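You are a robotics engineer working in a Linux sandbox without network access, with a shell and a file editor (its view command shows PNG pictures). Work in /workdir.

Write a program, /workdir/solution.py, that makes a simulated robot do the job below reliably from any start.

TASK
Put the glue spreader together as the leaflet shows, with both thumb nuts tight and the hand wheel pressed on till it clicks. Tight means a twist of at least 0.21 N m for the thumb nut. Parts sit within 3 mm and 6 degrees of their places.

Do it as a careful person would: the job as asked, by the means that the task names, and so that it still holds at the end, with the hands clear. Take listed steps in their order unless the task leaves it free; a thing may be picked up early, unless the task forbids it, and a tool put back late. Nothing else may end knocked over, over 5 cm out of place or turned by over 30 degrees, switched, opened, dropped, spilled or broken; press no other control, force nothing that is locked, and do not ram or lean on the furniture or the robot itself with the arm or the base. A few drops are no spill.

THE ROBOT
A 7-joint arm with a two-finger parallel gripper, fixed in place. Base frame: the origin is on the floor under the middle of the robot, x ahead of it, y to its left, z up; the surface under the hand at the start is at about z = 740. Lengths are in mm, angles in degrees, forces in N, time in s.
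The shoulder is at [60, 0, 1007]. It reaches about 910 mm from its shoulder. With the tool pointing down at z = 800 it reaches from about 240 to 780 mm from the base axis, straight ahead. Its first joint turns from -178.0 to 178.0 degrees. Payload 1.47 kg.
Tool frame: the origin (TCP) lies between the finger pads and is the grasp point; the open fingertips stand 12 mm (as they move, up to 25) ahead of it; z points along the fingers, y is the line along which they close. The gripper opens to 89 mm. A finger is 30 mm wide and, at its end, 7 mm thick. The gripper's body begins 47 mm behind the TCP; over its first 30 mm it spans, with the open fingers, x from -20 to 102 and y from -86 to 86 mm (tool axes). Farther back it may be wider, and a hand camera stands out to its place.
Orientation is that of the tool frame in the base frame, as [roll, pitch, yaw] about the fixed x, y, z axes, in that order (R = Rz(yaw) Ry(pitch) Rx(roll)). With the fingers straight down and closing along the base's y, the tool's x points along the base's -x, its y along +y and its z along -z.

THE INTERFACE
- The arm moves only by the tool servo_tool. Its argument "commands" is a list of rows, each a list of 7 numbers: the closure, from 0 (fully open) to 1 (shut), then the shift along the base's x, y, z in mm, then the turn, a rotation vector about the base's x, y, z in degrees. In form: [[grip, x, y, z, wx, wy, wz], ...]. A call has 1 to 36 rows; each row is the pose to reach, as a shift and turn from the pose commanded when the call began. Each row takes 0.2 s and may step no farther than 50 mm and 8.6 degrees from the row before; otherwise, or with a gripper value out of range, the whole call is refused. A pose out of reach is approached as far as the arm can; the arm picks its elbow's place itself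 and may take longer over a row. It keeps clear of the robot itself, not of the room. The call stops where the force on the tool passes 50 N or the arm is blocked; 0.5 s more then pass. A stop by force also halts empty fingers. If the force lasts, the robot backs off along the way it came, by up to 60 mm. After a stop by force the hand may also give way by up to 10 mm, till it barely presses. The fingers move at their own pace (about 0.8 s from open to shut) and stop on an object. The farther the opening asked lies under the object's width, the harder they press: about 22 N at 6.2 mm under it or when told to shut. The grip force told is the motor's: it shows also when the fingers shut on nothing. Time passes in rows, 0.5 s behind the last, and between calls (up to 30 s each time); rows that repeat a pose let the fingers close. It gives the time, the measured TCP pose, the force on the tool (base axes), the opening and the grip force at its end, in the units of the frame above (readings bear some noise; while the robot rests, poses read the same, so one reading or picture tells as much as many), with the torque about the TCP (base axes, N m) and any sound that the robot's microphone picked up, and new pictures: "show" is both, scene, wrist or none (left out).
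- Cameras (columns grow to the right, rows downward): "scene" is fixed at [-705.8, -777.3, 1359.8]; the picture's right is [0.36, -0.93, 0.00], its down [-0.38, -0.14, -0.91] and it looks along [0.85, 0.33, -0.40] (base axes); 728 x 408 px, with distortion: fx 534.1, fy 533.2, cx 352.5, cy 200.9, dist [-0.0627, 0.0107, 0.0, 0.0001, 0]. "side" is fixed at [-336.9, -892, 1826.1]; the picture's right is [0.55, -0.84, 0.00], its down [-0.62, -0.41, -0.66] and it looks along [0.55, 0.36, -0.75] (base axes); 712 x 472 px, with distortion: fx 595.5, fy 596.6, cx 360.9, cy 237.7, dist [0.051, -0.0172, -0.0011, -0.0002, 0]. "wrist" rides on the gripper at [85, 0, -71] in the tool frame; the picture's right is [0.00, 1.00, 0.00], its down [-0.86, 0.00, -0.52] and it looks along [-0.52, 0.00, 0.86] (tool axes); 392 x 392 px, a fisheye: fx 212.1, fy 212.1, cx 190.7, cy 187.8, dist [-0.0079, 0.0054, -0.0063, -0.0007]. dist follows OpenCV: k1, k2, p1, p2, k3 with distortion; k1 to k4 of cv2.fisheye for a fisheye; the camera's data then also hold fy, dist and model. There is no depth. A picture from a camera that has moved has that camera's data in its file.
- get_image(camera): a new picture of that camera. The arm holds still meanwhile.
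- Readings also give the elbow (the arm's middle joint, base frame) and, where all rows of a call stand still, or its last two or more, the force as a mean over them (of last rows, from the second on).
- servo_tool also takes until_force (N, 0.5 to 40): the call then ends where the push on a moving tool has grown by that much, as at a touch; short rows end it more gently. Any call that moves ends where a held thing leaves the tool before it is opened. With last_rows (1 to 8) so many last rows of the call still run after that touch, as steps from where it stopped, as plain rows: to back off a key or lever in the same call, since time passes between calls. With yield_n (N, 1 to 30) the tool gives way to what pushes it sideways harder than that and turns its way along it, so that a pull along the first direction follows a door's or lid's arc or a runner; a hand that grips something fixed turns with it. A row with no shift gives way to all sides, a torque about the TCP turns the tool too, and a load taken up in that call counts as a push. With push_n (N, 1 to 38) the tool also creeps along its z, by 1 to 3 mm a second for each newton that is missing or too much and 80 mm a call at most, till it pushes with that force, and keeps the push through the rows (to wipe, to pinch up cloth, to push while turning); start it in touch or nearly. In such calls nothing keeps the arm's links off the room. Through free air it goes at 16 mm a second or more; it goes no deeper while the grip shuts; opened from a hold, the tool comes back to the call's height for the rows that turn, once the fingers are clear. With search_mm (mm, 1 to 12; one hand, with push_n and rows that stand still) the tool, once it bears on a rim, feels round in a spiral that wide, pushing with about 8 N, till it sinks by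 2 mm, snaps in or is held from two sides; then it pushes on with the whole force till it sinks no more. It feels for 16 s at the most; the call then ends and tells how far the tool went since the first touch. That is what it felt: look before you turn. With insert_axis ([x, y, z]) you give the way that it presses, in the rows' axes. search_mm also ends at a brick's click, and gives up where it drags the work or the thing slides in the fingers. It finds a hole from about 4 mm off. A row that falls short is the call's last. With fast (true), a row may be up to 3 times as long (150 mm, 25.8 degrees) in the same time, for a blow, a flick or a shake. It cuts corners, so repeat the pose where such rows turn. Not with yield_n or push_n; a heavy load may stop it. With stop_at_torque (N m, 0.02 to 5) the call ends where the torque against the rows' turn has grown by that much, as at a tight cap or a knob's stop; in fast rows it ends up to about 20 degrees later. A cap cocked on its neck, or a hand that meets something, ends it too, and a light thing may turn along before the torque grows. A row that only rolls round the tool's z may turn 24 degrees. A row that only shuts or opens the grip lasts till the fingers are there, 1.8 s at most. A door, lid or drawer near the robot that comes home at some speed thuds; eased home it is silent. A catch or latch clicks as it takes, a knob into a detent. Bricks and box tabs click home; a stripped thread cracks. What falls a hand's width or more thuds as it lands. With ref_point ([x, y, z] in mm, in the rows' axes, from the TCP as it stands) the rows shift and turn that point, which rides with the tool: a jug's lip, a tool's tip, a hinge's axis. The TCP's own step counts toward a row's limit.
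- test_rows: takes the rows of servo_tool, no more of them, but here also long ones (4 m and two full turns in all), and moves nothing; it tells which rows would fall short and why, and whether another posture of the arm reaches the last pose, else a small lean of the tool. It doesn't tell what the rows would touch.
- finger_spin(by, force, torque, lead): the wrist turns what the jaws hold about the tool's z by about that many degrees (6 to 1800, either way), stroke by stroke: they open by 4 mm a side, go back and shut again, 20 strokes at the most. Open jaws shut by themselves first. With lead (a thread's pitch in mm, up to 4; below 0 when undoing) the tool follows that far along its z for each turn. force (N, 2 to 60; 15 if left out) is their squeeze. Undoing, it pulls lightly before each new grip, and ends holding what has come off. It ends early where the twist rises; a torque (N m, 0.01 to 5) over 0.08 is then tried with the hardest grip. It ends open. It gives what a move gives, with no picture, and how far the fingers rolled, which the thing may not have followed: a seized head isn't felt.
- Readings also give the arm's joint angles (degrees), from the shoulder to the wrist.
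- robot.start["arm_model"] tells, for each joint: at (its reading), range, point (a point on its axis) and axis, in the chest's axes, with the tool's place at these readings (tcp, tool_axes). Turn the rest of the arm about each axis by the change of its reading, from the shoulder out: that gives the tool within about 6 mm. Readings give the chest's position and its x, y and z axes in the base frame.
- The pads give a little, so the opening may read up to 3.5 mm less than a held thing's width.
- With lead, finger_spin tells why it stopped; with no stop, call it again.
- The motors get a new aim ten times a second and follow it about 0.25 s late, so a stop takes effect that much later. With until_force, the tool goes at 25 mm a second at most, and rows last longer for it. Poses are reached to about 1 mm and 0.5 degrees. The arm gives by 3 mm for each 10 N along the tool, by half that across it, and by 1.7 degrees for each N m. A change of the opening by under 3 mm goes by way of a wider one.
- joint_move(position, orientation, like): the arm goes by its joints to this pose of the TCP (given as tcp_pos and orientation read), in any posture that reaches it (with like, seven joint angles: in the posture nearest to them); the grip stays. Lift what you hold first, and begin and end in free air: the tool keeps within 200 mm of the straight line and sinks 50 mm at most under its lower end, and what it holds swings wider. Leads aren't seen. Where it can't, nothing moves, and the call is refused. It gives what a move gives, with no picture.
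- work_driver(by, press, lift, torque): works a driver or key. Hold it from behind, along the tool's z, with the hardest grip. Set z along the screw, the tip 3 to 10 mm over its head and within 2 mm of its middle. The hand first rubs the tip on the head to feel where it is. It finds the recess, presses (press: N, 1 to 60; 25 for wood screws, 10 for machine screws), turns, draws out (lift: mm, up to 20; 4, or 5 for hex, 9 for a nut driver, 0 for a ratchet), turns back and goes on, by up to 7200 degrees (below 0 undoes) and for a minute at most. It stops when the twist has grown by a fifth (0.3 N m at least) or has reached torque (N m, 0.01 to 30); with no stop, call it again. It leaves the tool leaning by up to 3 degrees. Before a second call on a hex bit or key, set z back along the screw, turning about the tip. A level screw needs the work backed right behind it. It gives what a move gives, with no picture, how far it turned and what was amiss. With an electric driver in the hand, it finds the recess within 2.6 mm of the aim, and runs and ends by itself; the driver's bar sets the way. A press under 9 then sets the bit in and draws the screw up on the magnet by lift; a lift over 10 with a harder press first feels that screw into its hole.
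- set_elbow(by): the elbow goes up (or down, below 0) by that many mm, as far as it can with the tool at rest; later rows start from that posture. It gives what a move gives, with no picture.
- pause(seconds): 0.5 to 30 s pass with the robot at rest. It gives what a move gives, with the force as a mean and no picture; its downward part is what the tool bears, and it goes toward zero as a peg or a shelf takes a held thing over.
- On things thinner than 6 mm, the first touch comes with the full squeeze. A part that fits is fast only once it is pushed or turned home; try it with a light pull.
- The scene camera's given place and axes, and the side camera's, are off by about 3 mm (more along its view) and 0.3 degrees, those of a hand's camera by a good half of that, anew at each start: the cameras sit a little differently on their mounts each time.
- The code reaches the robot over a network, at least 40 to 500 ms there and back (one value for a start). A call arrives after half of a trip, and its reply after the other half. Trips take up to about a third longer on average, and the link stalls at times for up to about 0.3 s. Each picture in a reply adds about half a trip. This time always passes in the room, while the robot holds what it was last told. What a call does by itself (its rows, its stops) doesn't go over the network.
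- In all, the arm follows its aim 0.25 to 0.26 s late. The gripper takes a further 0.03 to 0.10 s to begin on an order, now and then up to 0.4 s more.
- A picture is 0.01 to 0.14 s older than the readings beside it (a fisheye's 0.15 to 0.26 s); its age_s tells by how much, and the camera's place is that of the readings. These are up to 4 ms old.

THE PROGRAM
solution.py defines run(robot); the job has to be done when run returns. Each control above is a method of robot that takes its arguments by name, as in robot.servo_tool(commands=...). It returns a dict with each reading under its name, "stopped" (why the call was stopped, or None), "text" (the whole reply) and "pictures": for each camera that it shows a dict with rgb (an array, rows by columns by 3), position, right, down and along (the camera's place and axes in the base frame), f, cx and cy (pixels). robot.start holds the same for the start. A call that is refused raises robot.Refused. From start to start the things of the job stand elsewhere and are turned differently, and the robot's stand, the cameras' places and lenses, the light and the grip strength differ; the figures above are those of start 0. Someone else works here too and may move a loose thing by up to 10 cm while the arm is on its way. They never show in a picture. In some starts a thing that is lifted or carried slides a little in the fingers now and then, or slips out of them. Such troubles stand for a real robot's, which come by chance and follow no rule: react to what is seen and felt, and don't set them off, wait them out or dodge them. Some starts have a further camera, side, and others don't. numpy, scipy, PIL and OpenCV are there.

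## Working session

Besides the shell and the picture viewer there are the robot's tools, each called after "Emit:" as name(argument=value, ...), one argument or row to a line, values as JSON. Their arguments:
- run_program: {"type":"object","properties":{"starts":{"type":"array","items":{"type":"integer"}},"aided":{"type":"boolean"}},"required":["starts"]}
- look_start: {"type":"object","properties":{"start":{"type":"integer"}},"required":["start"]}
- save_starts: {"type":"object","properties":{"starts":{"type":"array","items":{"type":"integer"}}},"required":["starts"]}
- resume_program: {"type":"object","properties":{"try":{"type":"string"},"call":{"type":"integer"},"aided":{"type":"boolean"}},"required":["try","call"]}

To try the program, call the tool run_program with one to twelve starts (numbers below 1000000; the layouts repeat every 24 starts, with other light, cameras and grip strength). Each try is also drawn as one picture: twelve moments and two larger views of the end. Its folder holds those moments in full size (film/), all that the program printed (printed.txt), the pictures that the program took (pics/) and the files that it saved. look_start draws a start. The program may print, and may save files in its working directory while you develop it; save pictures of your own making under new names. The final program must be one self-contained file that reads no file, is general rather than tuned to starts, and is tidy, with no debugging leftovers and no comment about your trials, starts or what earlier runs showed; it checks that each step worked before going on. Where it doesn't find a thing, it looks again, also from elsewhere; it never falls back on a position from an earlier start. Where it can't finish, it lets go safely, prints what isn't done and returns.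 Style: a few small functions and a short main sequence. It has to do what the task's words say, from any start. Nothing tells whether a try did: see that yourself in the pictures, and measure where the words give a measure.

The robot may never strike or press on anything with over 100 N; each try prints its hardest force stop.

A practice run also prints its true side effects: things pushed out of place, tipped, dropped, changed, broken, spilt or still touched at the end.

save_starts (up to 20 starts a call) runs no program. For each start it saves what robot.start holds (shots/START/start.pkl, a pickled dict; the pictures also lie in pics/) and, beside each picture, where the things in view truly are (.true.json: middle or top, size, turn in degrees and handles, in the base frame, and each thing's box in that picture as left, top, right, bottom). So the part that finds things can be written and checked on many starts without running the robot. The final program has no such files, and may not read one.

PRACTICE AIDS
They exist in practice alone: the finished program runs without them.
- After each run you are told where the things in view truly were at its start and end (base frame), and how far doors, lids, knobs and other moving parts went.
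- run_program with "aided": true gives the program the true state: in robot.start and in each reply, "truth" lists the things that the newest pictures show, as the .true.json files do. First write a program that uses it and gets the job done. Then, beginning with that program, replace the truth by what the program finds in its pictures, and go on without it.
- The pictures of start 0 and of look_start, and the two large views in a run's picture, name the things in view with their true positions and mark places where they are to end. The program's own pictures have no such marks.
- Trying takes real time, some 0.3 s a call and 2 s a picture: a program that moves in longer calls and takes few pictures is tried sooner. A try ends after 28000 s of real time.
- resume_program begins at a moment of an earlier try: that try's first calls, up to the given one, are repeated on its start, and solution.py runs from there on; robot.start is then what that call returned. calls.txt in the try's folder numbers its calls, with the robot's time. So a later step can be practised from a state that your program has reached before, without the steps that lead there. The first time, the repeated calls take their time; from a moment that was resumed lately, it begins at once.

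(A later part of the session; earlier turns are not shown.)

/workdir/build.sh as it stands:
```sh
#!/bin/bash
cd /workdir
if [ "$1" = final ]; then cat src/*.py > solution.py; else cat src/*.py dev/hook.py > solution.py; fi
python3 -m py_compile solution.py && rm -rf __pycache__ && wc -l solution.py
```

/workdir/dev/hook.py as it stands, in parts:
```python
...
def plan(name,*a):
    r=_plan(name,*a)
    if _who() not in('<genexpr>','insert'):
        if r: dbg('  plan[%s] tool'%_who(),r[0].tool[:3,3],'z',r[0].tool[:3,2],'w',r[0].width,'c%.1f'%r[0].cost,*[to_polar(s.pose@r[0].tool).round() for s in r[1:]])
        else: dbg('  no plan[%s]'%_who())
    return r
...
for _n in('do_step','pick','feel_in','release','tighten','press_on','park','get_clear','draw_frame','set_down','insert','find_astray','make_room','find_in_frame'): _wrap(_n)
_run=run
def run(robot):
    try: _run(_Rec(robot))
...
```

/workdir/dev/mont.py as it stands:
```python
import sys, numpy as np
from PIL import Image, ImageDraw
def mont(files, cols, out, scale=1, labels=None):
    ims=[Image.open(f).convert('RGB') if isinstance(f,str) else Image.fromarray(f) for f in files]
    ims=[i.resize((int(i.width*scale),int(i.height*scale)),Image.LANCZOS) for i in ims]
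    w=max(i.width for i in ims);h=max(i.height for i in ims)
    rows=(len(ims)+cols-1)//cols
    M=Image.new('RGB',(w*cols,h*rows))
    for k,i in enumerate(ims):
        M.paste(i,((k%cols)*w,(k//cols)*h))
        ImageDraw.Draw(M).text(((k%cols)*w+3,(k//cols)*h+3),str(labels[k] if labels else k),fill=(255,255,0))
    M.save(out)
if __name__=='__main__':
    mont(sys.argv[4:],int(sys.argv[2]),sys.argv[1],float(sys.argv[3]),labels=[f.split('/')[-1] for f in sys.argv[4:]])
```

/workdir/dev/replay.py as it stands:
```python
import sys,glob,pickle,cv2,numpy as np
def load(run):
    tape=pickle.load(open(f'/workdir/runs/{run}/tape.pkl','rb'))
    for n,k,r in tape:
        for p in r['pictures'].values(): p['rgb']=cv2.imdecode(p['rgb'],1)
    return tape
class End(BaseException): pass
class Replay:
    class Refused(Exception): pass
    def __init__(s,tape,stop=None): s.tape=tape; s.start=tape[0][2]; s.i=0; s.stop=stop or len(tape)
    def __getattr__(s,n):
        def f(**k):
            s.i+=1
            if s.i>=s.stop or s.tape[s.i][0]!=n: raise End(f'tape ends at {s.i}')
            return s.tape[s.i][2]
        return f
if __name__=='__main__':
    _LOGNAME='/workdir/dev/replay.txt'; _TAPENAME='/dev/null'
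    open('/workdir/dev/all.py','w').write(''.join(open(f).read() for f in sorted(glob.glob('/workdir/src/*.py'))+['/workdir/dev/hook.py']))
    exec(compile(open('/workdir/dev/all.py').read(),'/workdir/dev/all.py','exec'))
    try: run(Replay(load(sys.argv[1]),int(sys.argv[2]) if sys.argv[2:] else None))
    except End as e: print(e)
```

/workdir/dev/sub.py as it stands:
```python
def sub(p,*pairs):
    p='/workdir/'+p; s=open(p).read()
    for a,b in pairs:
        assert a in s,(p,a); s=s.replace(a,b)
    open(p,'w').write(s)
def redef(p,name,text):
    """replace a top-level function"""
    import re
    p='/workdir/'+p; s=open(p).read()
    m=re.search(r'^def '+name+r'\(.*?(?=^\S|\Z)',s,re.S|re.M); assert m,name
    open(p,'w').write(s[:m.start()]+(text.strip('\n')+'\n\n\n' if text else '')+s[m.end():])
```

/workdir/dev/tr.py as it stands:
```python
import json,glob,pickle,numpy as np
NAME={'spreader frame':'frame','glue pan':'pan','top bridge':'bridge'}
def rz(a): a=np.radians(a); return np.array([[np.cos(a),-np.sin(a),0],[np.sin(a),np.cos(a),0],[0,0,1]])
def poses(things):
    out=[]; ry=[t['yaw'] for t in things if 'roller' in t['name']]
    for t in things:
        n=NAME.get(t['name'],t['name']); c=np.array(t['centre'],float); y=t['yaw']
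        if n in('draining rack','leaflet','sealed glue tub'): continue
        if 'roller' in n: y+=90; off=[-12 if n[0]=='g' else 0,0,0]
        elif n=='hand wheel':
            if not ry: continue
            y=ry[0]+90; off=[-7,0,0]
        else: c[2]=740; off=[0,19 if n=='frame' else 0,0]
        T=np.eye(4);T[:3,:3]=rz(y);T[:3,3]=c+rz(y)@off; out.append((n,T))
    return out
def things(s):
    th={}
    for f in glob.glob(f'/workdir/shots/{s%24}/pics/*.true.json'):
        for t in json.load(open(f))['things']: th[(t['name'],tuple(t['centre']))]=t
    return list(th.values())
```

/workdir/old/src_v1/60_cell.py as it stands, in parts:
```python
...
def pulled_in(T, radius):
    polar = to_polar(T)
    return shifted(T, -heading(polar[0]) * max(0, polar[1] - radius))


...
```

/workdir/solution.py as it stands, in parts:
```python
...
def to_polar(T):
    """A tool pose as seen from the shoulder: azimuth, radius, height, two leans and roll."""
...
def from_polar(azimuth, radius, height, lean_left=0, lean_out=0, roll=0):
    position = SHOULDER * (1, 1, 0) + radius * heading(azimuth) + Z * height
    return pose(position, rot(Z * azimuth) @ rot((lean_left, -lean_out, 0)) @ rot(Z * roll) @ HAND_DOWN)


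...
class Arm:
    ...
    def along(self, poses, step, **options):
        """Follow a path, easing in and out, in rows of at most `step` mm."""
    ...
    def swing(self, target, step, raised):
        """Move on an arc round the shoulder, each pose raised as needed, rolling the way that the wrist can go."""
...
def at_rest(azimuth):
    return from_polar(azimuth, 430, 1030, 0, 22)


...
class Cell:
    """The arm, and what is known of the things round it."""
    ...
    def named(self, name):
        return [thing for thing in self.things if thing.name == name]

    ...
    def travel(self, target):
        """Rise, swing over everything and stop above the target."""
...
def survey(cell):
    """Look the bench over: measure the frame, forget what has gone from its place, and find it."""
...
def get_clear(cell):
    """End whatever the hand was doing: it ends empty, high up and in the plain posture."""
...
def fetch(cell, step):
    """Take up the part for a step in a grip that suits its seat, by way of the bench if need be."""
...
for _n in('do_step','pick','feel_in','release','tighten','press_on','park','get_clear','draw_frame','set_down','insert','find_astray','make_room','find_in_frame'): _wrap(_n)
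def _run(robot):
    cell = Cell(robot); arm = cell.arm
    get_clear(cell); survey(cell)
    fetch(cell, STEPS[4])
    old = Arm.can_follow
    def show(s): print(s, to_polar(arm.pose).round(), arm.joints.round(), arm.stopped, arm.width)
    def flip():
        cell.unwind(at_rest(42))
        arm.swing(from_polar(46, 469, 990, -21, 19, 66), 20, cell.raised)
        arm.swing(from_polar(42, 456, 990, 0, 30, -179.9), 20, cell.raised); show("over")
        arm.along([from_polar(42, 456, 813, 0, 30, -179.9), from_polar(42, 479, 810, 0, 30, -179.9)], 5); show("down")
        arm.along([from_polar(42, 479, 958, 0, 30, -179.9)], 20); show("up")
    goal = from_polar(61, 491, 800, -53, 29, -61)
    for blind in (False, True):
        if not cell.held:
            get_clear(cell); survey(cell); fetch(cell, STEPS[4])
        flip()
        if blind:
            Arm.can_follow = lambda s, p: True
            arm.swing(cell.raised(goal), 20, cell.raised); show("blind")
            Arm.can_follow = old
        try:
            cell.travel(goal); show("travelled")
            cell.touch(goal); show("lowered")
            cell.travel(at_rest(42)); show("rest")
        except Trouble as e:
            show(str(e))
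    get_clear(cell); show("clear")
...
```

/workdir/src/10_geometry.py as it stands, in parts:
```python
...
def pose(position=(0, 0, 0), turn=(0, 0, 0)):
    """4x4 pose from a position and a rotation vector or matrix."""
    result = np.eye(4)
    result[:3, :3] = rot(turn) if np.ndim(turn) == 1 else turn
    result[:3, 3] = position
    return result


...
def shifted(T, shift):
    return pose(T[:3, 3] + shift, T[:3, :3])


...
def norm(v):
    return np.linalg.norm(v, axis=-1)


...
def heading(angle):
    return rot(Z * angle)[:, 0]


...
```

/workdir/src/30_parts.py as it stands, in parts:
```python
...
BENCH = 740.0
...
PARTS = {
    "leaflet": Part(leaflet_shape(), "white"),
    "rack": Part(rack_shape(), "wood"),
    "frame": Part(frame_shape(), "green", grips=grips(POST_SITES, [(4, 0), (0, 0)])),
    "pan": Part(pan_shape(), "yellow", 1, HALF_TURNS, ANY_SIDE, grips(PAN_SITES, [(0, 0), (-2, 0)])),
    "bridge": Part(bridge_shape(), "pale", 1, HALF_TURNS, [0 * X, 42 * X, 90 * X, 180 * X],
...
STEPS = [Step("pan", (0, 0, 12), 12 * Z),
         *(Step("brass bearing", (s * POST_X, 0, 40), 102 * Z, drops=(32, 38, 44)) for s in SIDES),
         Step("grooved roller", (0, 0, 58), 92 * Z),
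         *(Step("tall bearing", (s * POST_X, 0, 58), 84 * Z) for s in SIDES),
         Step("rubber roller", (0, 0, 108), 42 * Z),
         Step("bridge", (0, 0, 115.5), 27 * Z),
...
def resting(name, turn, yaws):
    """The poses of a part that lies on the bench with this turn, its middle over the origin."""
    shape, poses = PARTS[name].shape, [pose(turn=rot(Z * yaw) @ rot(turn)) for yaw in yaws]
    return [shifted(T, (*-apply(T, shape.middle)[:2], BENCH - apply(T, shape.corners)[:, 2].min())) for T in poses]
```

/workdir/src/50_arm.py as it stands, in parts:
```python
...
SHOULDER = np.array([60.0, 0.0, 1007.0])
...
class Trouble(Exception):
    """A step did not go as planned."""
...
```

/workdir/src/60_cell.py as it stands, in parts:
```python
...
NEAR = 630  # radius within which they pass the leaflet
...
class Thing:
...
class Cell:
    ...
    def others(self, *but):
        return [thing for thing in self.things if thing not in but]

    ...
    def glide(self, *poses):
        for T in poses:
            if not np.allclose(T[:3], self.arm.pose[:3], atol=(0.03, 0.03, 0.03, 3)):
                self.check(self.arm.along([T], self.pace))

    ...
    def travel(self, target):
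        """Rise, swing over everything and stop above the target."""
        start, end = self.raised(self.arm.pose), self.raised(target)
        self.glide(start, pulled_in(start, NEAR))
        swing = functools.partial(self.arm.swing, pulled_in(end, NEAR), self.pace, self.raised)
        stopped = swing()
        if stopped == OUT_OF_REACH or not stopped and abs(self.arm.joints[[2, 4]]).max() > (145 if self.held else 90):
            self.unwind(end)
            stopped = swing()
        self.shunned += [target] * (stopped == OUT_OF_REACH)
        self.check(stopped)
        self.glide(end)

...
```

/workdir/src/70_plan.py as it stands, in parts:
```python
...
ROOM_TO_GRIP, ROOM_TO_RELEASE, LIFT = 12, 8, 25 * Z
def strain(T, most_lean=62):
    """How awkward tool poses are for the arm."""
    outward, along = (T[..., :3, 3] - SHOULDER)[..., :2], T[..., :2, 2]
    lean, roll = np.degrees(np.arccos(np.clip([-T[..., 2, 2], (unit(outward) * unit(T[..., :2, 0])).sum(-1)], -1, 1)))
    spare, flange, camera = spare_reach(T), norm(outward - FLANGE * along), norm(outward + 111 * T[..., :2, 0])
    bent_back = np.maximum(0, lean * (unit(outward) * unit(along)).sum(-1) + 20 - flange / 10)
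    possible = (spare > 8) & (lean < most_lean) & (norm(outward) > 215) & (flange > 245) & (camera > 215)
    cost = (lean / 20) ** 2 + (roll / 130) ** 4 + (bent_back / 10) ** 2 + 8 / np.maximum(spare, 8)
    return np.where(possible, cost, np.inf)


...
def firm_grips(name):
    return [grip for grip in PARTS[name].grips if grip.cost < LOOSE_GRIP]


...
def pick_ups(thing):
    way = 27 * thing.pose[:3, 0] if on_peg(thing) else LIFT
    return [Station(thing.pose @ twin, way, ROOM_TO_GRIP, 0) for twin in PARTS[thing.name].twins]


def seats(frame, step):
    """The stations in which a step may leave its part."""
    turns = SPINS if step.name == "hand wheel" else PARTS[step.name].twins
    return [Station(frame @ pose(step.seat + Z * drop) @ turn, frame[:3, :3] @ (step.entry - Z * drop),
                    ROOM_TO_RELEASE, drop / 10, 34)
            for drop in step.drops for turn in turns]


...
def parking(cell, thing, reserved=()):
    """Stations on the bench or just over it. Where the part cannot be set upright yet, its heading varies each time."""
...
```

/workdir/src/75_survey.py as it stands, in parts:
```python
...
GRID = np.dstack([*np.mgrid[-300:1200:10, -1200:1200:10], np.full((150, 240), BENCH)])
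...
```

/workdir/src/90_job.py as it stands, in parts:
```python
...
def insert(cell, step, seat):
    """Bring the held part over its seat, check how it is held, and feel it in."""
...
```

```bash
cd /workdir && export OMP_NUM_THREADS=1 OPENBLAS_NUM_THREADS=1 && cp old/src_v4/50_arm.py src/50_arm.py && cat dev/lay.py && cat > dev/topple.py <<'EOF'
"""how often can a toppled part be righted in one go, and with which rolls"""
import sys,glob,numpy as np
exec(''.join(open(f).read() for f in sorted(glob.glob('/workdir/src/*.py'))))
class C(Cell):
    def __init__(s):
        s.things=[Thing('frame',pose((500,-300,BENCH),60*Z))]; s.dice=np.random.default_rng(0); s.shunned=[]
        s.bare=np.where((GRID[...,0]>220)&(GRID[...,0]<850)&(abs(GRID[...,1])<650),200.,0)
rng=np.random.default_rng(1)
for name in ('tall bearing','brass bearing','thumb nut','pan','bridge','hand wheel'):
    out=[]
    for k in range(14):
        c=C(); turn=PARTS[name].rests[rng.integers(1,len(PARTS[name].rests))]
        T=shifted(resting(name,turn,[rng.uniform(0,360)])[0],(SHOULDER+rng.uniform(300,700)*heading(rng.uniform(10,50)))*(1,1,0))
        t=Thing(name,T); c.things.append(t); n=0; s=''
        while n<6:
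            if plan(name,firm_grips(name),c.others(t),(pick_ups(t),seats(c.things[0].pose,[x for x in STEPS if x.name==name][0]))): break
            f=plan(name,PARTS[name].grips,c.others(t),(pick_ups(t),parking(c,t)))
            if not f: n=9; break
            t.pose=shifted(f[2].pose,f[2].way-LIFT); n+=1
        out.append(n)
    print(name,out,flush=True)
EOF
time python3 dev/topple.py
```

```text
exec(open('/workdir/dev/lib.py').read())
class R: pass
def layout(s):
    r=R(); r.start=pickle.load(open(f'/workdir/shots/{s}/start.pkl','rb')); cell=Cell(r); th=tr.things(s)
    cell.things=[Thing(n,T) for n,T in tr.poses(th)]
    cell.frame=cell.named('frame')[0]
    cell.things.append(Thing('rack',shifted(cell.named('rubber roller')[0].pose,-39*Z)))
    cell.bench=np.float32([(200,-1000),(1000,-1000),(1000,1000),(200,1000)]) if 0 else np.float32([(-300,-1000),(1000,-1000),(1000,1000),(-300,1000)])
    if os.path.exists(f'dev/cell{s}.pkl'):
        c=pickle.load(open(f'dev/cell{s}.pkl','rb')); cell.bench=c[-1]
        cell.things+=[Thing(n,T) for n,T in c[:-1] if n=='leaflet']
    cell.bare=np.array([[cv2.pointPolygonTest(cell.bench,(float(p[0]),float(p[1])),True) for p in row] for row in GRID])
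    return cell
def sim_park(cell,thing,res=()):
    f=plan(thing.name,PARTS[thing.name].grips,cell.others(thing),(pick_ups(thing),parking(cell,thing,res)))
    if not f: return 'NOPARK'
    r=to_polar(f[1].pose@f[0].tool); thing.pose=shifted(f[2].pose,f[2].way-LIFT); return 'park(%s r%d lean%d c%.0f>r%d t%d d%d)'%(thing.name[:4],r[1],norm(r[3:5]),f[0].cost,to_polar(thing.pose)[1],angle_between(Z,thing.pose[:3,2]),25-f[2].way[2])
def sim_step(cell,step,thing=None):
    out=[]; frame=cell.frame
    thing = thing or min((t for t in cell.named(step.name) if not t.fitted), key=lambda t: norm((t.middle - SHOULDER)[:2]))
    for _ in range(5):
        f=plan(step.name,firm_grips(step.name),cell.others(thing),(pick_ups(thing),seats(frame.pose,step)))
        if f: break
        out.append(sim_park(cell,thing))
        if out[-1]=='NOPARK': break
    if f:
        l=[norm(to_polar(st.pose@f[0].tool)[3:5]) for st in f[1:]]
        if max(l)>25 or f[0].cost>2.5: out.append('%s:%d/%d c%.0f'%(step.name[:4],*l,f[0].cost))
    else: out.append('FAIL '+step.name)
    thing.pose,thing.fitted=frame.pose@pose(step.seat),True
    return out
if __name__=='__main__' and 'lay' in sys.argv[0]:
  for s in map(int,sys.argv[1:]):
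    cell=layout(s); frame=cell.frame; out=[]; t0=time.time()
    posts=[round(to_polar(frame.pose@pose((x,0,0)))[1]) for x in (90,-90)]
    shift,way=plan_draw(cell); t1=time.time()
    if shift:
        res=[Thing("frame", cell.frame.pose @ pose(share * shift * X)) for share in (0.5, 1)]
        out+=['DRAW %d'%shift]+[sim_park(cell,t,res) for t in way]; frame.pose=frame.pose@pose(shift*X)
    for step in STEPS: out+=sim_step(cell,step)
    print(s,'L' if cell.named('leaflet') else '-',posts,*out,'%.0f+%.0fs'%(t1-t0,time.time()-t1),flush=True)
tall bearing [0, 1, 0, 0, 0, 0, 0, 0, 1, 0, 1, 1, 0, 1]
brass bearing [1, 1, 0, 1, 1, 1, 1, 0, 1, 1, 1, 1, 1, 0]
thumb nut [1, 0, 0, 0, 1, 1, 0, 0, 0, 1, 1, 2, 1, 1]
pan [2, 2, 2, 3, 2, 2, 2, 1, 2, 1, 2, 1, 1, 1]
bridge [0, 0, 0, 1, 0, 0, 1, 0, 1, 0, 1, 0, 0, 1]
hand wheel [0, 0, 0, 0, 0, 0, 0, 0, 0, 1, 1, 0, 0, 1]
real	0m59.778s
user	0m59.239s
sys	0m0.253s
```

```bash
cd /workdir && export OMP_NUM_THREADS=1 OPENBLAS_NUM_THREADS=1 && ./build.sh final >/dev/null && head -20 dev/lib.py && (python3 dev/lay.py $(seq 0 11) > /tmp/lay_a0.txt & python3 dev/lay.py $(seq 12 23) > /tmp/lay_a1.txt; wait) ; cat /tmp/lay_a0.txt /tmp/lay_a1.txt
```

```text
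import sys,glob,pickle,os,time
sys.path.insert(0,'/workdir/dev')
exec(compile(''.join(open(f).read() for f in sorted(glob.glob('/workdir/src/*.py'))),'all','exec'))
from mont import mont
import tr
np.set_printoptions(suppress=True,precision=2,linewidth=170)
def surveys():
    for d in sorted(glob.glob('/workdir/runs/01[01]_start*'),key=lambda d:int(d.split('start')[1])):
        s=int(d.split('start')[1]); st,sh=pickle.load(open(d+'/survey.pkl','rb')); yield s,st,sh
def overlay(view,items,k=2,covers=()):
    im=cv2.resize((view.light**(1/2.2)*255).astype(np.uint8),None,fx=k,fy=k,interpolation=cv2.INTER_CUBIC)
    for shape,T in items:
        pts=view.edges(shape,T,[c for c in list(items)+list(covers) if c[1] is not T],1.5)[0]
        for p in (view.project(pts)+.5)*k-.5: cv2.circle(im,tuple(int(round(x*8)) for x in p),4,(255,0,255),-1,cv2.LINE_AA,3)
    return im
from replay import load
def tape_views(tape,mount=np.eye(4)):
    out={}
    for i,(n,k,r) in enumerate(tape):
        if n!='get_image': last=r; continue
0 L [566, 563] 4+4s
1 L [659, 479] DRAW -60 brid:15/15 c3 hand:45/16 c2 33+8s
2 L [488, 649] 7+5s
3 - [649, 627] brid:22/22 c3 4+4s
4 L [254, 434] DRAW -120 park(tall r591 lean0 c0>r514 t0 d0) brid:22/22 c4 36+4s
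5 - [383, 376] brid:15/15 c3 2+3s
6 L [592, 417] 3+5s
7 - [439, 298] park(bras r834 lean37 c3>r469 t0 d0) brid:15/15 c3 3+5s
8 L [713, 536] DRAW -100 17+5s
9 - [512, 511] 3+2s
10 - [350, 473] brid:15/15 c3 7+3s
11 L [418, 494] park(pan r784 lean22 c3>r457 t0 d0) 3+5s
12 L [600, 524] park(bras r840 lean52 c2>r530 t0 d0) brid:30/30 c1 4+7s
13 - [547, 663] bras:30/30 c1 brid:15/15 c9 7+4s
14 - [468, 464] park(tall r766 lean15 c1>r467 t0 d0) 4+6s
15 L [577, 598] 5+5s
16 L [519, 697] DRAW 20 hand:45/16 c2 14+9s
17 - [518, 464] park(pan r756 lean22 c2>r471 t0 d0) 3+5s
18 - [379, 386] 3+3s
19 L [422, 601] 8+4s
20 - [322, 502] DRAW -60 park(brid r626 lean0 c0>r468 t0 d0) hand:26/19 c1 36+3s
21 L [536, 714] DRAW 40 park(hand r833 lean45 c1>r511 t22 d0) 11+6s
22 L [583, 573] brid:7/7 c8 3+2s
23 - [575, 603] brid:22/22 c4 3+3s
```

```bash
cd /workdir && export OMP_NUM_THREADS=1 OPENBLAS_NUM_THREADS=1 && python3 - <<'EOF'
import sys; sys.path.insert(0,'dev')
from sub import sub
sub('src/70_plan.py',
("    possible = (spare > 8) & (lean < most_lean) & (norm(outward) > 215) & (flange > 245) & (camera > 215)\n",
 "    cramped = (norm(outward) < 215) | (flange < 245) | (camera < 215)\n"
 "    flips_wrist = (bent_back > 0) & (roll > 140)\n"),
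("    return np.where(possible, cost, np.inf)","    return np.where((spare > 8) & (lean < most_lean) & ~cramped & ~flips_wrist, cost, np.inf)"))
sub('src/60_cell.py',
('''        self.glide(start, pulled_in(start, NEAR))
''','''        self.glide(start)
        if self.held and self.arm.joints[5] < 0 and abs(self.arm.joints[4]) > 90:
            self.shunned.append(start)
            raise Trouble("the wrist has flipped over")
        self.glide(pulled_in(start, NEAR))
'''))
EOF
(python3 dev/lay.py $(seq 0 11) > /tmp/lay_b0.txt & python3 dev/lay.py $(seq 12 23) > /tmp/lay_b1.txt; wait) ; diff <(cat /tmp/lay_a?.txt | sed 's/ [0-9]*+[0-9]*s$//') <(cat /tmp/lay_b?.txt| sed 's/ [0-9]*+[0-9]*s$//'); python3 dev/topple.py
```

```text
tall bearing [0, 1, 0, 0, 0, 0, 0, 0, 1, 0, 1, 1, 0, 1]
brass bearing [1, 1, 0, 1, 1, 1, 1, 0, 1, 1, 1, 1, 1, 0]
thumb nut [1, 0, 0, 0, 1, 1, 0, 0, 0, 1, 1, 2, 1, 1]
pan [2, 2, 2, 3, 2, 2, 2, 1, 2, 1, 2, 1, 1, 1]
bridge [0, 0, 1, 1, 0, 0, 1, 0, 1, 0, 1, 1, 0, 1]
hand wheel [0, 0, 0, 0, 0, 0, 0, 0, 0, 1, 1, 0, 0, 1]
```

```bash
cd /workdir && ./build.sh && python3 - <<'EOF'
s=open('/workdir/solution.py').read()
s=s.replace("_run=run\n",'''def _run(robot):
    cell = Cell(robot); arm = cell.arm
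    get_clear(cell); survey(cell)
    thing = min(cell.named("tall bearing"), key=lambda t: norm(t.middle - SHOULDER))
    def show(s): print(s, to_polar(arm.pose).round(), arm.joints.round(), arm.stopped, arm.width)
    fetch(cell, STEPS[4])
    cell.travel(at_rest(42))
    arm.swing(from_polar(46, 469, 990, -21, 19, 66), 20, cell.raised)
    arm.swing(from_polar(42, 456, 990, 0, 30, -179.9), 20, cell.raised); show("over")
    arm.along([from_polar(42, 456, 813, 0, 30, -179.9), from_polar(42, 479, 810, 0, 30, -179.9)], 5); show("down")
    try:
        cell.travel(from_polar(61, 491, 800, -53, 29, -61)); show("travelled")
    except Trouble as e:
        show(str(e))
    get_clear(cell); show("clear")
''')
open('/workdir/solution.py','w').write(s)
EOF
```

```text
1597 solution.py
```

Emit:
run_program(
  starts=[86],
  aided=true,
)

```text
start 86: the program ran to its end; ended at 157 s after 52 calls; force stops 0; side effects: none; picture: runs/033_start86/film.png
truly, at the start (base frame, mm): spreader frame middle [529.0, 84.0, 819.0], turned 99.0 degrees; glue pan middle [721.0, -9.0, 756.0], turned -6.0 degrees; brass bearing middle [553.0, 267.0, 749.0], turned 141.0 degrees; tall bearing middle [335.0, 228.0, 765.0], turned -95.0 degrees; brass bearing middle [393.0, 80.0, 749.0], turned 26.0 degrees; tall bearing middle [800.0, 215.0, 765.0], turned -166.0 degrees; grooved roller middle [514.0, -288.0, 779.0], turned -154.0 degrees; rubber roller middle [580.0, -242.0, 779.0], turned -154.0 degrees; top bridge middle [618.0, 430.0, 755.0], turned -8.0 degrees; thumb nut middle [464.0, 512.0, 748.0], turned 31.0 degrees; thumb nut middle [699.0, 271.0, 748.0], turned 36.0 degrees; hand wheel middle [656.0, -205.0, 787.0], turned 133.0 degrees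; draining rack middle [584.0, -240.0, 771.0], turned -64.0 degrees
truly, at the end (base frame, mm): spreader frame middle [529.0, 84.0, 819.0], turned 99.0 degrees; glue pan middle [721.0, -9.0, 756.0], turned -6.0 degrees; brass bearing middle [553.0, 267.0, 749.0], turned 141.0 degrees; tall bearing middle [445.0, 345.0, 765.0], turned 132.0 degrees; brass bearing middle [393.0, 80.0, 749.0], turned 26.0 degrees; tall bearing middle [800.0, 215.0, 765.0], turned -166.0 degrees; grooved roller middle [514.0, -288.0, 779.0], turned -154.0 degrees; rubber roller middle [580.0, -242.0, 779.0], turned -154.0 degrees; top bridge middle [618.0, 430.0, 755.0], turned -8.0 degrees; thumb nut middle [464.0, 512.0, 748.0], turned 31.0 degrees; thumb nut middle [699.0, 271.0, 748.0], turned 36.0 degrees; hand wheel middle [656.0, -205.0, 787.0], turned 133.0 degrees
over [  42.  456.  990.   -0.   30. -180.] [  60.  -22.  -18.  146.  -15.   26. -169.]  21.2
down [  42.  479.  809.   -0.   30. -180.] [  48.   11.  -10.  150.  -17.  -12. -165.]  20.8
the wrist has flipped over [  42.  479.  984.    0.   30. -180.] [ 111.   17.  -84.  111. -145.  -42.  -32.]  20.8
clear [  42.  430. 1030.   -0.   22.   -0.] [ 34. -26.   7. 139.   4.  45.  -3.]  89.0
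```

```bash
cd /workdir && ./build.sh && cat > dev/end.py <<'EOF'
"""check pasted 'truly, at the end' lines: distance of each part from its seat in the frame's axes"""
import sys,re,numpy as np
SEAT={'glue pan':[(0,0,29)],'brass bearing':[(90.3,0,49),(-90.3,0,49)],'tall bearing':[(90.3,0,83),(-90.3,0,83)],'grooved roller':[(12,0,58)],
'rubber roller':[(0,0,108)],'top bridge':[(0,0,130.5)],'thumb nut':[(90.3,25,154),(-90.3,-25,154)],'hand wheel':[(128,0,58)]}
def check(items):
    f=[i for i in items if i[0]=='spreader frame'][0]; a=np.radians(f[2]); R=np.array([[np.cos(a),-np.sin(a),0],[np.sin(a),np.cos(a),0],[0,0,1]])
    o=np.array(f[1])-R@(0,-19,79); out=[]
    for n,p,y in items:
        if n in SEAT: out.append((n,min(np.linalg.norm(R.T@(np.array(p)-o)-s) for s in SEAT[n])))
    return out
for l in sys.stdin:
    it=[(m[0].strip(),eval(m[1]),float(m[2])) for m in re.findall(r'([a-z ]+) middle (\[.*?\]), turned (\S+) deg',l)]
    if it: c=check(it); print(len(c),'max %.1f'%max(d for _,d in c),*['%s %.1f'%(n[:6],d) for n,d in c if d>2])
EOF
ls runs/028_start121; cat runs/028_start121/printed.txt
```

```text
1597 solution.py
calls.txt
film
film.png
log.txt
pics
printed.txt
solution.py
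tape.pkl
The glue spreader is put together.
```

Emit:
run_program(
  starts=[144,146,147,148,149,150,151,152,153,154,155,158],
  aided=false,
)

```text
start 144: the program ran to its end; ended at 1105 s after 318 calls; force stops 0; side effects: none; picture: runs/034_start144/film.png
truly, at the start (base frame, mm): spreader frame middle [432.0, -389.0, 819.0], turned -135.0 degrees; glue pan middle [537.0, -576.0, 756.0], turned 172.0 degrees; brass bearing middle [710.0, -234.0, 749.0], turned -27.0 degrees; tall bearing middle [645.0, -53.0, 765.0], turned -22.0 degrees; brass bearing middle [463.0, -65.0, 749.0], turned 110.0 degrees; tall bearing middle [388.0, -239.0, 765.0], turned 58.0 degrees; grooved roller middle [148.0, -550.0, 779.0], turned 148.0 degrees; rubber roller middle [223.0, -583.0, 779.0], turned 148.0 degrees; top bridge middle [576.0, -286.0, 755.0], turned 143.0 degrees; thumb nut middle [612.0, -185.0, 748.0], turned 114.0 degrees; thumb nut middle [776.0, -55.0, 748.0], turned -146.0 degrees; hand wheel middle [294.0, -627.0, 787.0], turned 75.0 degrees
truly, at the end (base frame, mm): spreader frame middle [432.0, -389.0, 819.0], turned -135.0 degrees; glue pan middle [447.0, -403.0, 769.0], turned 45.0 degrees; brass bearing middle [510.0, -339.0, 789.0], turned -135.0 degrees; tall bearing middle [510.0, -339.0, 823.0], turned -135.0 degrees; brass bearing middle [382.0, -467.0, 789.0], turned 45.0 degrees; tall bearing middle [382.0, -467.0, 823.0], turned 45.0 degrees; grooved roller middle [438.0, -411.0, 798.0], turned 135.0 degrees; rubber roller middle [446.0, -403.0, 848.0], turned 135.0 degrees; top bridge middle [446.0, -403.0, 870.0], turned 45.0 degrees; thumb nut middle [400.0, -484.0, 894.0], turned 47.0 degrees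; thumb nut middle [492.0, -321.0, 894.0], turned 128.0 degrees; hand wheel middle [356.0, -493.0, 798.0], turned -45.0 degrees; draining rack middle [226.0, -585.0, 771.0], turned -122.0 degrees
Setback: the fingers did not get hold of the thumb nut.
The glue spreader is put together.

start 146: the program ran to its end; ended at 996 s after 275 calls; force stops 0; side effects: none; picture: runs/034_start146/film.png
truly, at the start (base frame, mm): spreader frame middle [564.0, -241.0, 819.0], turned 179.0 degrees; glue pan middle [516.0, -66.0, 756.0], turned -93.0 degrees; brass bearing middle [387.0, 275.0, 749.0], turned 3.0 degrees; tall bearing middle [735.0, -20.0, 765.0], turned 109.0 degrees; brass bearing middle [348.0, -16.0, 749.0], turned -180.0 degrees; tall bearing middle [358.0, -253.0, 765.0], turned 16.0 degrees; grooved roller middle [438.0, -508.0, 779.0], turned 147.0 degrees; rubber roller middle [512.0, -542.0, 779.0], turned 147.0 degrees; top bridge middle [632.0, 93.0, 755.0], turned -81.0 degrees; thumb nut middle [405.0, -155.0, 748.0], turned -175.0 degrees; thumb nut middle [300.0, 33.0, 748.0], turned -143.0 degrees; hand wheel middle [583.0, -587.0, 787.0], turned 75.0 degrees
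truly, at the end (base frame, mm): spreader frame middle [564.0, -241.0, 819.0], turned 179.0 degrees; glue pan middle [564.0, -260.0, 769.0], turned 0.0 degrees; brass bearing middle [655.0, -261.0, 789.0], turned 179.0 degrees; tall bearing middle [655.0, -261.0, 823.0], turned -1.0 degrees; brass bearing middle [474.0, -259.0, 789.0], turned -1.0 degrees; tall bearing middle [474.0, -259.0, 823.0], turned 0.0 degrees; grooved roller middle [553.0, -260.0, 798.0], turned 89.0 degrees; rubber roller middle [564.0, -260.0, 848.0], turned -91.0 degrees; top bridge middle [565.0, -260.0, 870.0], turned 179.0 degrees; thumb nut middle [654.0, -236.0, 894.0], turned 153.0 degrees; thumb nut middle [474.0, -284.0, 894.0], turned -175.0 degrees; hand wheel middle [437.0, -259.0, 798.0], turned 89.0 degrees; draining rack middle [516.0, -544.0, 771.0], turned -123.0 degrees
The glue spreader is put together.

start 147: the program ran to its end; ended at 1227 s after 336 calls; force stops 0; side effects: none; picture: runs/034_start147/film.png
truly, at the start (base frame, mm): spreader frame middle [669.0, 71.0, 819.0], turned -76.0 degrees; glue pan middle [445.0, 257.0, 756.0], turned -6.0 degrees; brass bearing middle [469.0, 61.0, 749.0], turned -73.0 degrees; tall bearing middle [464.0, 376.0, 765.0], turned 51.0 degrees; brass bearing middle [493.0, 153.0, 749.0], turned 57.0 degrees; tall bearing middle [523.0, 428.0, 765.0], turned 176.0 degrees; grooved roller middle [602.0, -211.0, 779.0], turned 176.0 degrees; rubber roller middle [683.0, -204.0, 779.0], turned 176.0 degrees; top bridge middle [764.0, 422.0, 755.0], turned -120.0 degrees; thumb nut middle [602.0, 352.0, 748.0], turned 154.0 degrees; thumb nut middle [386.0, 345.0, 748.0], turned 133.0 degrees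; hand wheel middle [767.0, -208.0, 787.0], turned 104.0 degrees
truly, at the end (base frame, mm): spreader frame middle [669.0, 71.0, 819.0], turned -76.0 degrees; glue pan middle [688.0, 75.0, 769.0], turned 104.0 degrees; brass bearing middle [710.0, -11.0, 789.0], turned -76.0 degrees; tall bearing middle [710.0, -12.0, 823.0], turned 104.0 degrees; brass bearing middle [665.0, 163.0, 789.0], turned 104.0 degrees; tall bearing middle [665.0, 163.0, 823.0], turned 104.0 degrees; grooved roller middle [690.0, 65.0, 798.0], turned -166.0 degrees; rubber roller middle [688.0, 76.0, 848.0], turned -166.0 degrees; top bridge middle [688.0, 76.0, 870.0], turned 104.0 degrees; thumb nut middle [642.0, 157.0, 894.0], turned 113.0 degrees; thumb nut middle [734.0, -6.0, 894.0], turned 73.0 degrees; hand wheel middle [719.0, -48.0, 798.0], turned -166.0 degrees; draining rack middle [687.0, -204.0, 771.0], turned -94.0 degrees
Setback: the brass bearing is not where it was.
The glue spreader is put together.

start 148: the program ran to its end; ended at 2172 s after 656 calls; force stops 0; side effects: none; picture: runs/034_start148/film.png
truly, at the start (base frame, mm): spreader frame middle [403.0, 42.0, 819.0], turned -178.0 degrees; glue pan middle [391.0, 420.0, 756.0], turned -91.0 degrees; brass bearing middle [401.0, 214.0, 749.0], turned 92.0 degrees; tall bearing middle [634.0, 142.0, 765.0], turned -130.0 degrees; brass bearing middle [611.0, 343.0, 749.0], turned 81.0 degrees; tall bearing middle [645.0, 219.0, 765.0], turned 124.0 degrees; grooved roller middle [415.0, -297.0, 779.0], turned -147.0 degrees; rubber roller middle [475.0, -243.0, 779.0], turned -147.0 degrees; top bridge middle [774.0, 303.0, 755.0], turned -97.0 degrees; thumb nut middle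 [609.0, 412.0, 748.0], turned -26.0 degrees; thumb nut middle [533.0, 405.0, 748.0], turned 56.0 degrees; hand wheel middle [545.0, -196.0, 787.0], turned 141.0 degrees
truly, at the end (base frame, mm): spreader frame middle [521.0, 47.0, 819.0], turned -178.0 degrees; glue pan middle [523.0, 29.0, 769.0], turned -178.0 degrees; brass bearing middle [432.0, 24.0, 789.0], turned -177.0 degrees; tall bearing middle [432.0, 25.0, 823.0], turned 2.0 degrees; brass bearing middle [612.0, 32.0, 789.0], turned 2.0 degrees; tall bearing middle [612.0, 32.0, 823.0], turned -178.0 degrees; grooved roller middle [511.0, 28.0, 798.0], turned 93.0 degrees; rubber roller middle [523.0, 29.0, 848.0], turned -88.0 degrees; top bridge middle [523.0, 28.0, 870.0], turned 2.0 degrees; thumb nut middle [611.0, 57.0, 894.0], turned -64.0 degrees; thumb nut middle [433.0, 0.0, 894.0], turned -24.0 degrees; hand wheel middle [394.0, 23.0, 798.0], turned -87.0 degrees; draining rack middle [478.0, -241.0, 771.0], turned -57.0 degrees
Setback: the tall bearing slipped out of the fingers.
Setback: the pan slipped out of the fingers.
Setback: the brass bearing slipped out of the fingers.
Setback: the brass bearing slipped out of the fingers.
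Setback: the brass bearing slipped out of the fingers.
Setback: the brass bearing slipped out of the fingers.
The glue spreader is put together.

start 149: the program ran to its end; ended at 1147 s after 332 calls; force stops 0; side effects: none; picture: runs/034_start149/film.png
truly, at the start (base frame, mm): spreader frame middle [437.0, 89.0, 819.0], turned 101.0 degrees; glue pan middle [698.0, 72.0, 756.0], turned 134.0 degrees; brass bearing middle [514.0, 413.0, 749.0], turned 25.0 degrees; tall bearing middle [610.0, 271.0, 765.0], turned -109.0 degrees; brass bearing middle [456.0, 413.0, 749.0], turned -43.0 degrees; tall bearing middle [475.0, 336.0, 765.0], turned -176.0 degrees; grooved roller middle [524.0, -209.0, 779.0], turned 167.0 degrees; rubber roller middle [604.0, -215.0, 779.0], turned 167.0 degrees; top bridge middle [747.0, 436.0, 755.0], turned 29.0 degrees; thumb nut middle [589.0, 547.0, 748.0], turned 153.0 degrees; thumb nut middle [418.0, 529.0, 748.0], turned 18.0 degrees; hand wheel middle [686.0, -233.0, 787.0], turned 94.0 degrees
truly, at the end (base frame, mm): spreader frame middle [437.0, 89.0, 819.0], turned 101.0 degrees; glue pan middle [418.0, 84.0, 769.0], turned 101.0 degrees; brass bearing middle [436.0, -4.0, 789.0], turned -79.0 degrees; tall bearing middle [436.0, -4.0, 823.0], turned -79.0 degrees; brass bearing middle [401.0, 173.0, 789.0], turned -79.0 degrees; tall bearing middle [401.0, 173.0, 823.0], turned 101.0 degrees; grooved roller middle [416.0, 96.0, 798.0], turned 11.0 degrees; rubber roller middle [418.0, 84.0, 848.0], turned 11.0 degrees; top bridge middle [419.0, 85.0, 870.0], turned 101.0 degrees; thumb nut middle [460.0, 1.0, 894.0], turned 29.0 degrees; thumb nut middle [376.0, 168.0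, 894.0], turned -74.0 degrees; hand wheel middle [394.0, 210.0, 798.0], turned -169.0 degrees
Setback: the brass bearing slipped out of the fingers.
The glue spreader is put together.

start 150: the program ran to its end; ended at 1135 s after 332 calls; force stops 0; side effects: none; picture: runs/034_start150/film.png
truly, at the start (base frame, mm): spreader frame middle [548.0, 109.0, 819.0], turned 2.0 degrees; glue pan middle [323.0, 290.0, 756.0], turned -48.0 degrees; brass bearing middle [375.0, 514.0, 749.0], turned 98.0 degrees; tall bearing middle [808.0, 300.0, 765.0], turned 94.0 degrees; brass bearing middle [505.0, 295.0, 749.0], turned -52.0 degrees; tall bearing middle [440.0, 509.0, 765.0], turned -52.0 degrees; grooved roller middle [587.0, -214.0, 779.0], turned -147.0 degrees; rubber roller middle [647.0, -161.0, 779.0], turned -147.0 degrees; top bridge middle [568.0, 407.0, 755.0], turned -173.0 degrees; thumb nut middle [407.0, 577.0, 748.0], turned 109.0 degrees; thumb nut middle [645.0, 558.0, 748.0], turned 125.0 degrees; hand wheel middle [718.0, -115.0, 787.0], turned 140.0 degrees
truly, at the end (base frame, mm): spreader frame middle [548.0, 109.0, 819.0], turned 2.0 degrees; glue pan middle [547.0, 128.0, 769.0], turned -178.0 degrees; brass bearing middle [457.0, 125.0, 789.0], turned -178.0 degrees; tall bearing middle [457.0, 125.0, 823.0], turned 2.0 degrees; brass bearing middle [637.0, 130.0, 789.0], turned -179.0 degrees; tall bearing middle [637.0, 130.0, 823.0], turned 1.0 degrees; grooved roller middle [558.0, 128.0, 798.0], turned -89.0 degrees; rubber roller middle [547.0, 127.0, 848.0], turned -89.0 degrees; top bridge middle [548.0, 127.0, 870.0], turned -178.0 degrees; thumb nut middle [636.0, 155.0, 894.0],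 turned 42.0 degrees; thumb nut middle [458.0, 100.0, 894.0], turned 9.0 degrees; hand wheel middle [675.0, 130.0, 798.0], turned 91.0 degrees; draining rack middle [651.0, -159.0, 771.0], turned -57.0 degrees
Setback: the pan slipped out of the fingers.
The glue spreader is put together.

start 151: the program ran to its end; ended at 1318 s after 375 calls; force stops 0; side effects: none; picture: runs/034_start151/film.png
truly, at the start (base frame, mm): spreader frame middle [394.0, 114.0, 819.0], turned -16.0 degrees; glue pan middle [651.0, 152.0, 756.0], turned -168.0 degrees; brass bearing middle [559.0, 566.0, 749.0], turned -164.0 degrees; tall bearing middle [391.0, 256.0, 765.0], turned 116.0 degrees; brass bearing middle [709.0, 538.0, 749.0], turned -118.0 degrees; tall bearing middle [381.0, 350.0, 765.0], turned 13.0 degrees; grooved roller middle [506.0, -210.0, 779.0], turned 154.0 degrees; rubber roller middle [584.0, -233.0, 779.0], turned 154.0 degrees; top bridge middle [760.0, 403.0, 755.0], turned 177.0 degrees; thumb nut middle [458.0, 258.0, 748.0], turned 111.0 degrees; thumb nut middle [497.0, 411.0, 748.0], turned -63.0 degrees; hand wheel middle [660.0, -269.0, 787.0], turned 82.0 degrees
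truly, at the end (base frame, mm): spreader frame middle [410.0, 109.0, 819.0], turned -16.0 degrees; glue pan middle [414.0, 128.0, 769.0], turned -15.0 degrees; brass bearing middle [501.0, 104.0, 789.0], turned 165.0 degrees; tall bearing middle [502.0, 103.0, 823.0], turned 164.0 degrees; brass bearing middle [328.0, 151.0, 789.0], turned 164.0 degrees; tall bearing middle [328.0, 151.0, 823.0], turned -15.0 degrees; grooved roller middle [425.0, 125.0, 798.0], turned -105.0 degrees; rubber roller middle [415.0, 127.0, 848.0], turned 74.0 degrees; top bridge middle [414.0, 127.0, 870.0], turned 164.0 degrees; thumb nut middle [508.0, 127.0, 894.0], turned 56.0 degrees; thumb nut middle [321.0, 127.0, 894.0], turned -115.0 degrees; hand wheel middle [538.0, 94.0, 798.0], turned 75.0 degrees; draining rack middle [587.0, -235.0, 771.0], turned -116.0 degrees
Setback: the brass bearing is not where it was.
The glue spreader is put together.

start 152: the program ran to its end; ended at 1068 s after 311 calls; force stops 0; side effects: none; picture: runs/034_start152/film.png
truly, at the start (base frame, mm): spreader frame middle [680.0, 36.0, 819.0], turned -5.0 degrees; glue pan middle [710.0, 198.0, 756.0], turned -173.0 degrees; brass bearing middle [253.0, 234.0, 749.0], turned -69.0 degrees; tall bearing middle [326.0, 350.0, 765.0], turned 37.0 degrees; brass bearing middle [517.0, 454.0, 749.0], turned -132.0 degrees; tall bearing middle [524.0, 173.0, 765.0], turned 45.0 degrees; grooved roller middle [450.0, -263.0, 779.0], turned -173.0 degrees; rubber roller middle [528.0, -242.0, 779.0], turned -173.0 degrees; top bridge middle [620.0, 392.0, 755.0], turned -83.0 degrees; thumb nut middle [608.0, 235.0, 748.0], turned 139.0 degrees; thumb nut middle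 [414.0, 419.0, 748.0], turned 104.0 degrees; hand wheel middle [612.0, -231.0, 787.0], turned 114.0 degrees
truly, at the end (base frame, mm): spreader frame middle [581.0, 43.0, 819.0], turned -5.0 degrees; glue pan middle [582.0, 62.0, 769.0], turned -5.0 degrees; brass bearing middle [672.0, 53.0, 789.0], turned 175.0 degrees; tall bearing middle [673.0, 53.0, 823.0], turned -6.0 degrees; brass bearing middle [493.0, 70.0, 789.0], turned -5.0 degrees; tall bearing middle [493.0, 70.0, 823.0], turned 174.0 degrees; grooved roller middle [594.0, 60.0, 798.0], turned -95.0 degrees; rubber roller middle [583.0, 61.0, 848.0], turned -95.0 degrees; top bridge middle [584.0, 62.0, 870.0], turned 175.0 degrees; thumb nut middle [491.0, 46.0, 894.0], turned 113.0 degrees; thumb nut middle [675.0, 78.0, 894.0], turned 29.0 degrees; hand wheel middle [710.0, 49.0, 798.0], turned 85.0 degrees; draining rack middle [532.0, -241.0, 771.0], turned -83.0 degrees
The glue spreader is put together.

start 153: the program ran to its end; ended at 1268 s after 326 calls; force stops 0; side effects: none; picture: runs/034_start153/film.png
truly, at the start (base frame, mm): spreader frame middle [544.0, -18.0, 819.0], turned -92.0 degrees; glue pan middle [729.0, -92.0, 756.0], turned 152.0 degrees; brass bearing middle [288.0, 103.0, 749.0], turned -48.0 degrees; tall bearing middle [337.0, 312.0, 765.0], turned -49.0 degrees; brass bearing middle [653.0, 168.0, 749.0], turned -83.0 degrees; tall bearing middle [366.0, 109.0, 765.0], turned 61.0 degrees; grooved roller middle [365.0, -352.0, 779.0], turned -158.0 degrees; rubber roller middle [434.0, -310.0, 779.0], turned -158.0 degrees; top bridge middle [677.0, 382.0, 755.0], turned 156.0 degrees; thumb nut middle [716.0, 207.0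, 748.0], turned -113.0 degrees; thumb nut middle [407.0, 172.0, 748.0], turned -144.0 degrees; hand wheel middle [512.0, -278.0, 787.0], turned 130.0 degrees
truly, at the end (base frame, mm): spreader frame middle [544.0, -18.0, 819.0], turned -92.0 degrees; glue pan middle [563.0, -19.0, 769.0], turned 88.0 degrees; brass bearing middle [559.0, -108.0, 789.0], turned -92.0 degrees; tall bearing middle [566.0, 72.0, 823.0], turned -92.0 degrees; brass bearing middle [566.0, 72.0, 789.0], turned -92.0 degrees; tall bearing middle [559.0, -109.0, 823.0], turned 88.0 degrees; grooved roller middle [562.0, -29.0, 798.0], turned 178.0 degrees; rubber roller middle [562.0, -18.0, 848.0], turned 178.0 degrees; top bridge middle [563.0, -19.0, 870.0], turned 88.0 degrees; thumb nut middle [541.0, 72.0, 894.0], turned -156.0 degrees; thumb nut middle [584.0, -109.0, 894.0], turned 168.0 degrees; hand wheel middle [558.0, -146.0, 798.0], turned -2.0 degrees; draining rack middle [437.0, -309.0, 771.0], turned -68.0 degrees
Setback: the pan is not where it was.
The glue spreader is put together.

start 154: the program ran to its end; ended at 1041 s after 278 calls; force stops 0; side effects: none; picture: runs/034_start154/film.png
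truly, at the start (base frame, mm): spreader frame middle [430.0, 133.0, 819.0], turned -116.0 degrees; glue pan middle [782.0, 18.0, 756.0], turned 71.0 degrees; brass bearing middle [544.0, 355.0, 749.0], turned 127.0 degrees; tall bearing middle [443.0, 355.0, 765.0], turned -110.0 degrees; brass bearing middle [764.0, 283.0, 749.0], turned 139.0 degrees; tall bearing middle [613.0, -12.0, 765.0], turned -11.0 degrees; grooved roller middle [438.0, -223.0, 779.0], turned -171.0 degrees; rubber roller middle [515.0, -198.0, 779.0], turned -171.0 degrees; top bridge middle [765.0, 411.0, 755.0], turned -162.0 degrees; thumb nut middle [679.0, 156.0, 748.0], turned 170.0 degrees; thumb nut middle [641.0, 248.0, 748.0], turned -129.0 degrees; hand wheel middle [598.0, -184.0, 787.0], turned 117.0 degrees
truly, at the end (base frame, mm): spreader frame middle [429.0, 133.0, 819.0], turned -116.0 degrees; glue pan middle [447.0, 124.0, 769.0], turned -116.0 degrees; brass bearing middle [408.0, 44.0, 789.0], turned 64.0 degrees; tall bearing middle [408.0, 44.0, 823.0], turned -116.0 degrees; brass bearing middle [486.0, 206.0, 789.0], turned -116.0 degrees; tall bearing middle [486.0, 206.0, 823.0], turned -116.0 degrees; grooved roller middle [442.0, 115.0, 798.0], turned 154.0 degrees; rubber roller middle [447.0, 125.0, 848.0], turned -26.0 degrees; top bridge middle [446.0, 124.0, 870.0], turned -116.0 degrees; thumb nut middle [463.0, 217.0, 894.0], turned 140.0 degrees; thumb nut middle [430.0, 33.0, 894.0], turned -175.0 degrees; hand wheel middle [392.0, 10.0, 798.0], turned -26.0 degrees; draining rack middle [519.0, -197.0, 771.0], turned -81.0 degrees
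The glue spreader is put together.

start 155: the program ran to its end; ended at 1202 s after 349 calls; force stops 0; side effects: none; picture: runs/034_start155/film.png
truly, at the start (base frame, mm): spreader frame middle [484.0, 79.0, 819.0], turned -106.0 degrees; glue pan middle [863.0, 81.0, 756.0], turned -70.0 degrees; brass bearing middle [434.0, 410.0, 749.0], turned -85.0 degrees; tall bearing middle [387.0, 281.0, 765.0], turned 38.0 degrees; brass bearing middle [623.0, 570.0, 749.0], turned -22.0 degrees; tall bearing middle [566.0, 260.0, 765.0], turned 115.0 degrees; grooved roller middle [580.0, -249.0, 779.0], turned -172.0 degrees; rubber roller middle [657.0, -226.0, 779.0], turned -172.0 degrees; top bridge middle [719.0, 155.0, 755.0], turned 106.0 degrees; thumb nut middle [621.0, 319.0, 748.0], turned -88.0 degrees; thumb nut middle [589.0, 496.0, 748.0], turned 51.0 degrees; hand wheel middle [740.0, -214.0, 787.0], turned 115.0 degrees; draining rack middle [661.0, -226.0, 771.0], turned -82.0 degrees
truly, at the end (base frame, mm): spreader frame middle [484.0, 79.0, 819.0], turned -106.0 degrees; glue pan middle [502.0, 73.0, 769.0], turned -106.0 degrees; brass bearing middle [478.0, -13.0, 789.0], turned -106.0 degrees; tall bearing middle [478.0, -13.0, 823.0], turned -106.0 degrees; brass bearing middle [526.0, 161.0, 789.0], turned -105.0 degrees; tall bearing middle [526.0, 161.0, 823.0], turned 74.0 degrees; grooved roller middle [499.0, 63.0, 798.0], turned 165.0 degrees; rubber roller middle [502.0, 75.0, 848.0], turned -15.0 degrees; top bridge middle [502.0, 74.0, 870.0], turned -105.0 degrees; thumb nut middle [501.0, -20.0, 894.0], turned -171.0 degrees; thumb nut middle [502.0, 167.0, 894.0], turned -31.0 degrees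; hand wheel middle [468.0, -49.0, 798.0], turned 165.0 degrees; draining rack middle [661.0, -226.0, 771.0], turned -82.0 degrees
Setback: the brass bearing is not where it was.
The glue spreader is put together.

start 158: the program ran to its end; ended at 1014 s after 297 calls; force stops 0; side effects: none; picture: runs/034_start158/film.png
truly, at the start (base frame, mm): spreader frame middle [529.0, 84.0, 819.0], turned 99.0 degrees; glue pan middle [721.0, -9.0, 756.0], turned -6.0 degrees; brass bearing middle [553.0, 267.0, 749.0], turned 141.0 degrees; tall bearing middle [335.0, 228.0, 765.0], turned -95.0 degrees; brass bearing middle [393.0, 80.0, 749.0], turned 26.0 degrees; tall bearing middle [800.0, 215.0, 765.0], turned -166.0 degrees; grooved roller middle [514.0, -288.0, 779.0], turned -154.0 degrees; rubber roller middle [580.0, -242.0, 779.0], turned -154.0 degrees; top bridge middle [618.0, 430.0, 755.0], turned -8.0 degrees; thumb nut middle [464.0, 512.0, 748.0], turned 31.0 degrees; thumb nut middle [699.0, 271.0, 748.0], turned 36.0 degrees; hand wheel middle [656.0, -205.0, 787.0], turned 133.0 degrees
truly, at the end (base frame, mm): spreader frame middle [529.0, 84.0, 819.0], turned 99.0 degrees; glue pan middle [510.0, 80.0, 769.0], turned -81.0 degrees; brass bearing middle [524.0, -9.0, 789.0], turned 99.0 degrees; tall bearing middle [496.0, 170.0, 823.0], turned -81.0 degrees; brass bearing middle [495.0, 169.0, 789.0], turned 99.0 degrees; tall bearing middle [524.0, -9.0, 823.0], turned -81.0 degrees; grooved roller middle [508.0, 91.0, 798.0], turned 9.0 degrees; rubber roller middle [510.0, 80.0, 848.0], turned 9.0 degrees; top bridge middle [510.0, 81.0, 870.0], turned 99.0 degrees; thumb nut middle [471.0, 165.0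, 894.0], turned -44.0 degrees; thumb nut middle [549.0, -4.0, 894.0], turned 2.0 degrees; hand wheel middle [489.0, 207.0, 798.0], turned -171.0 degrees
The glue spreader is put together.
```

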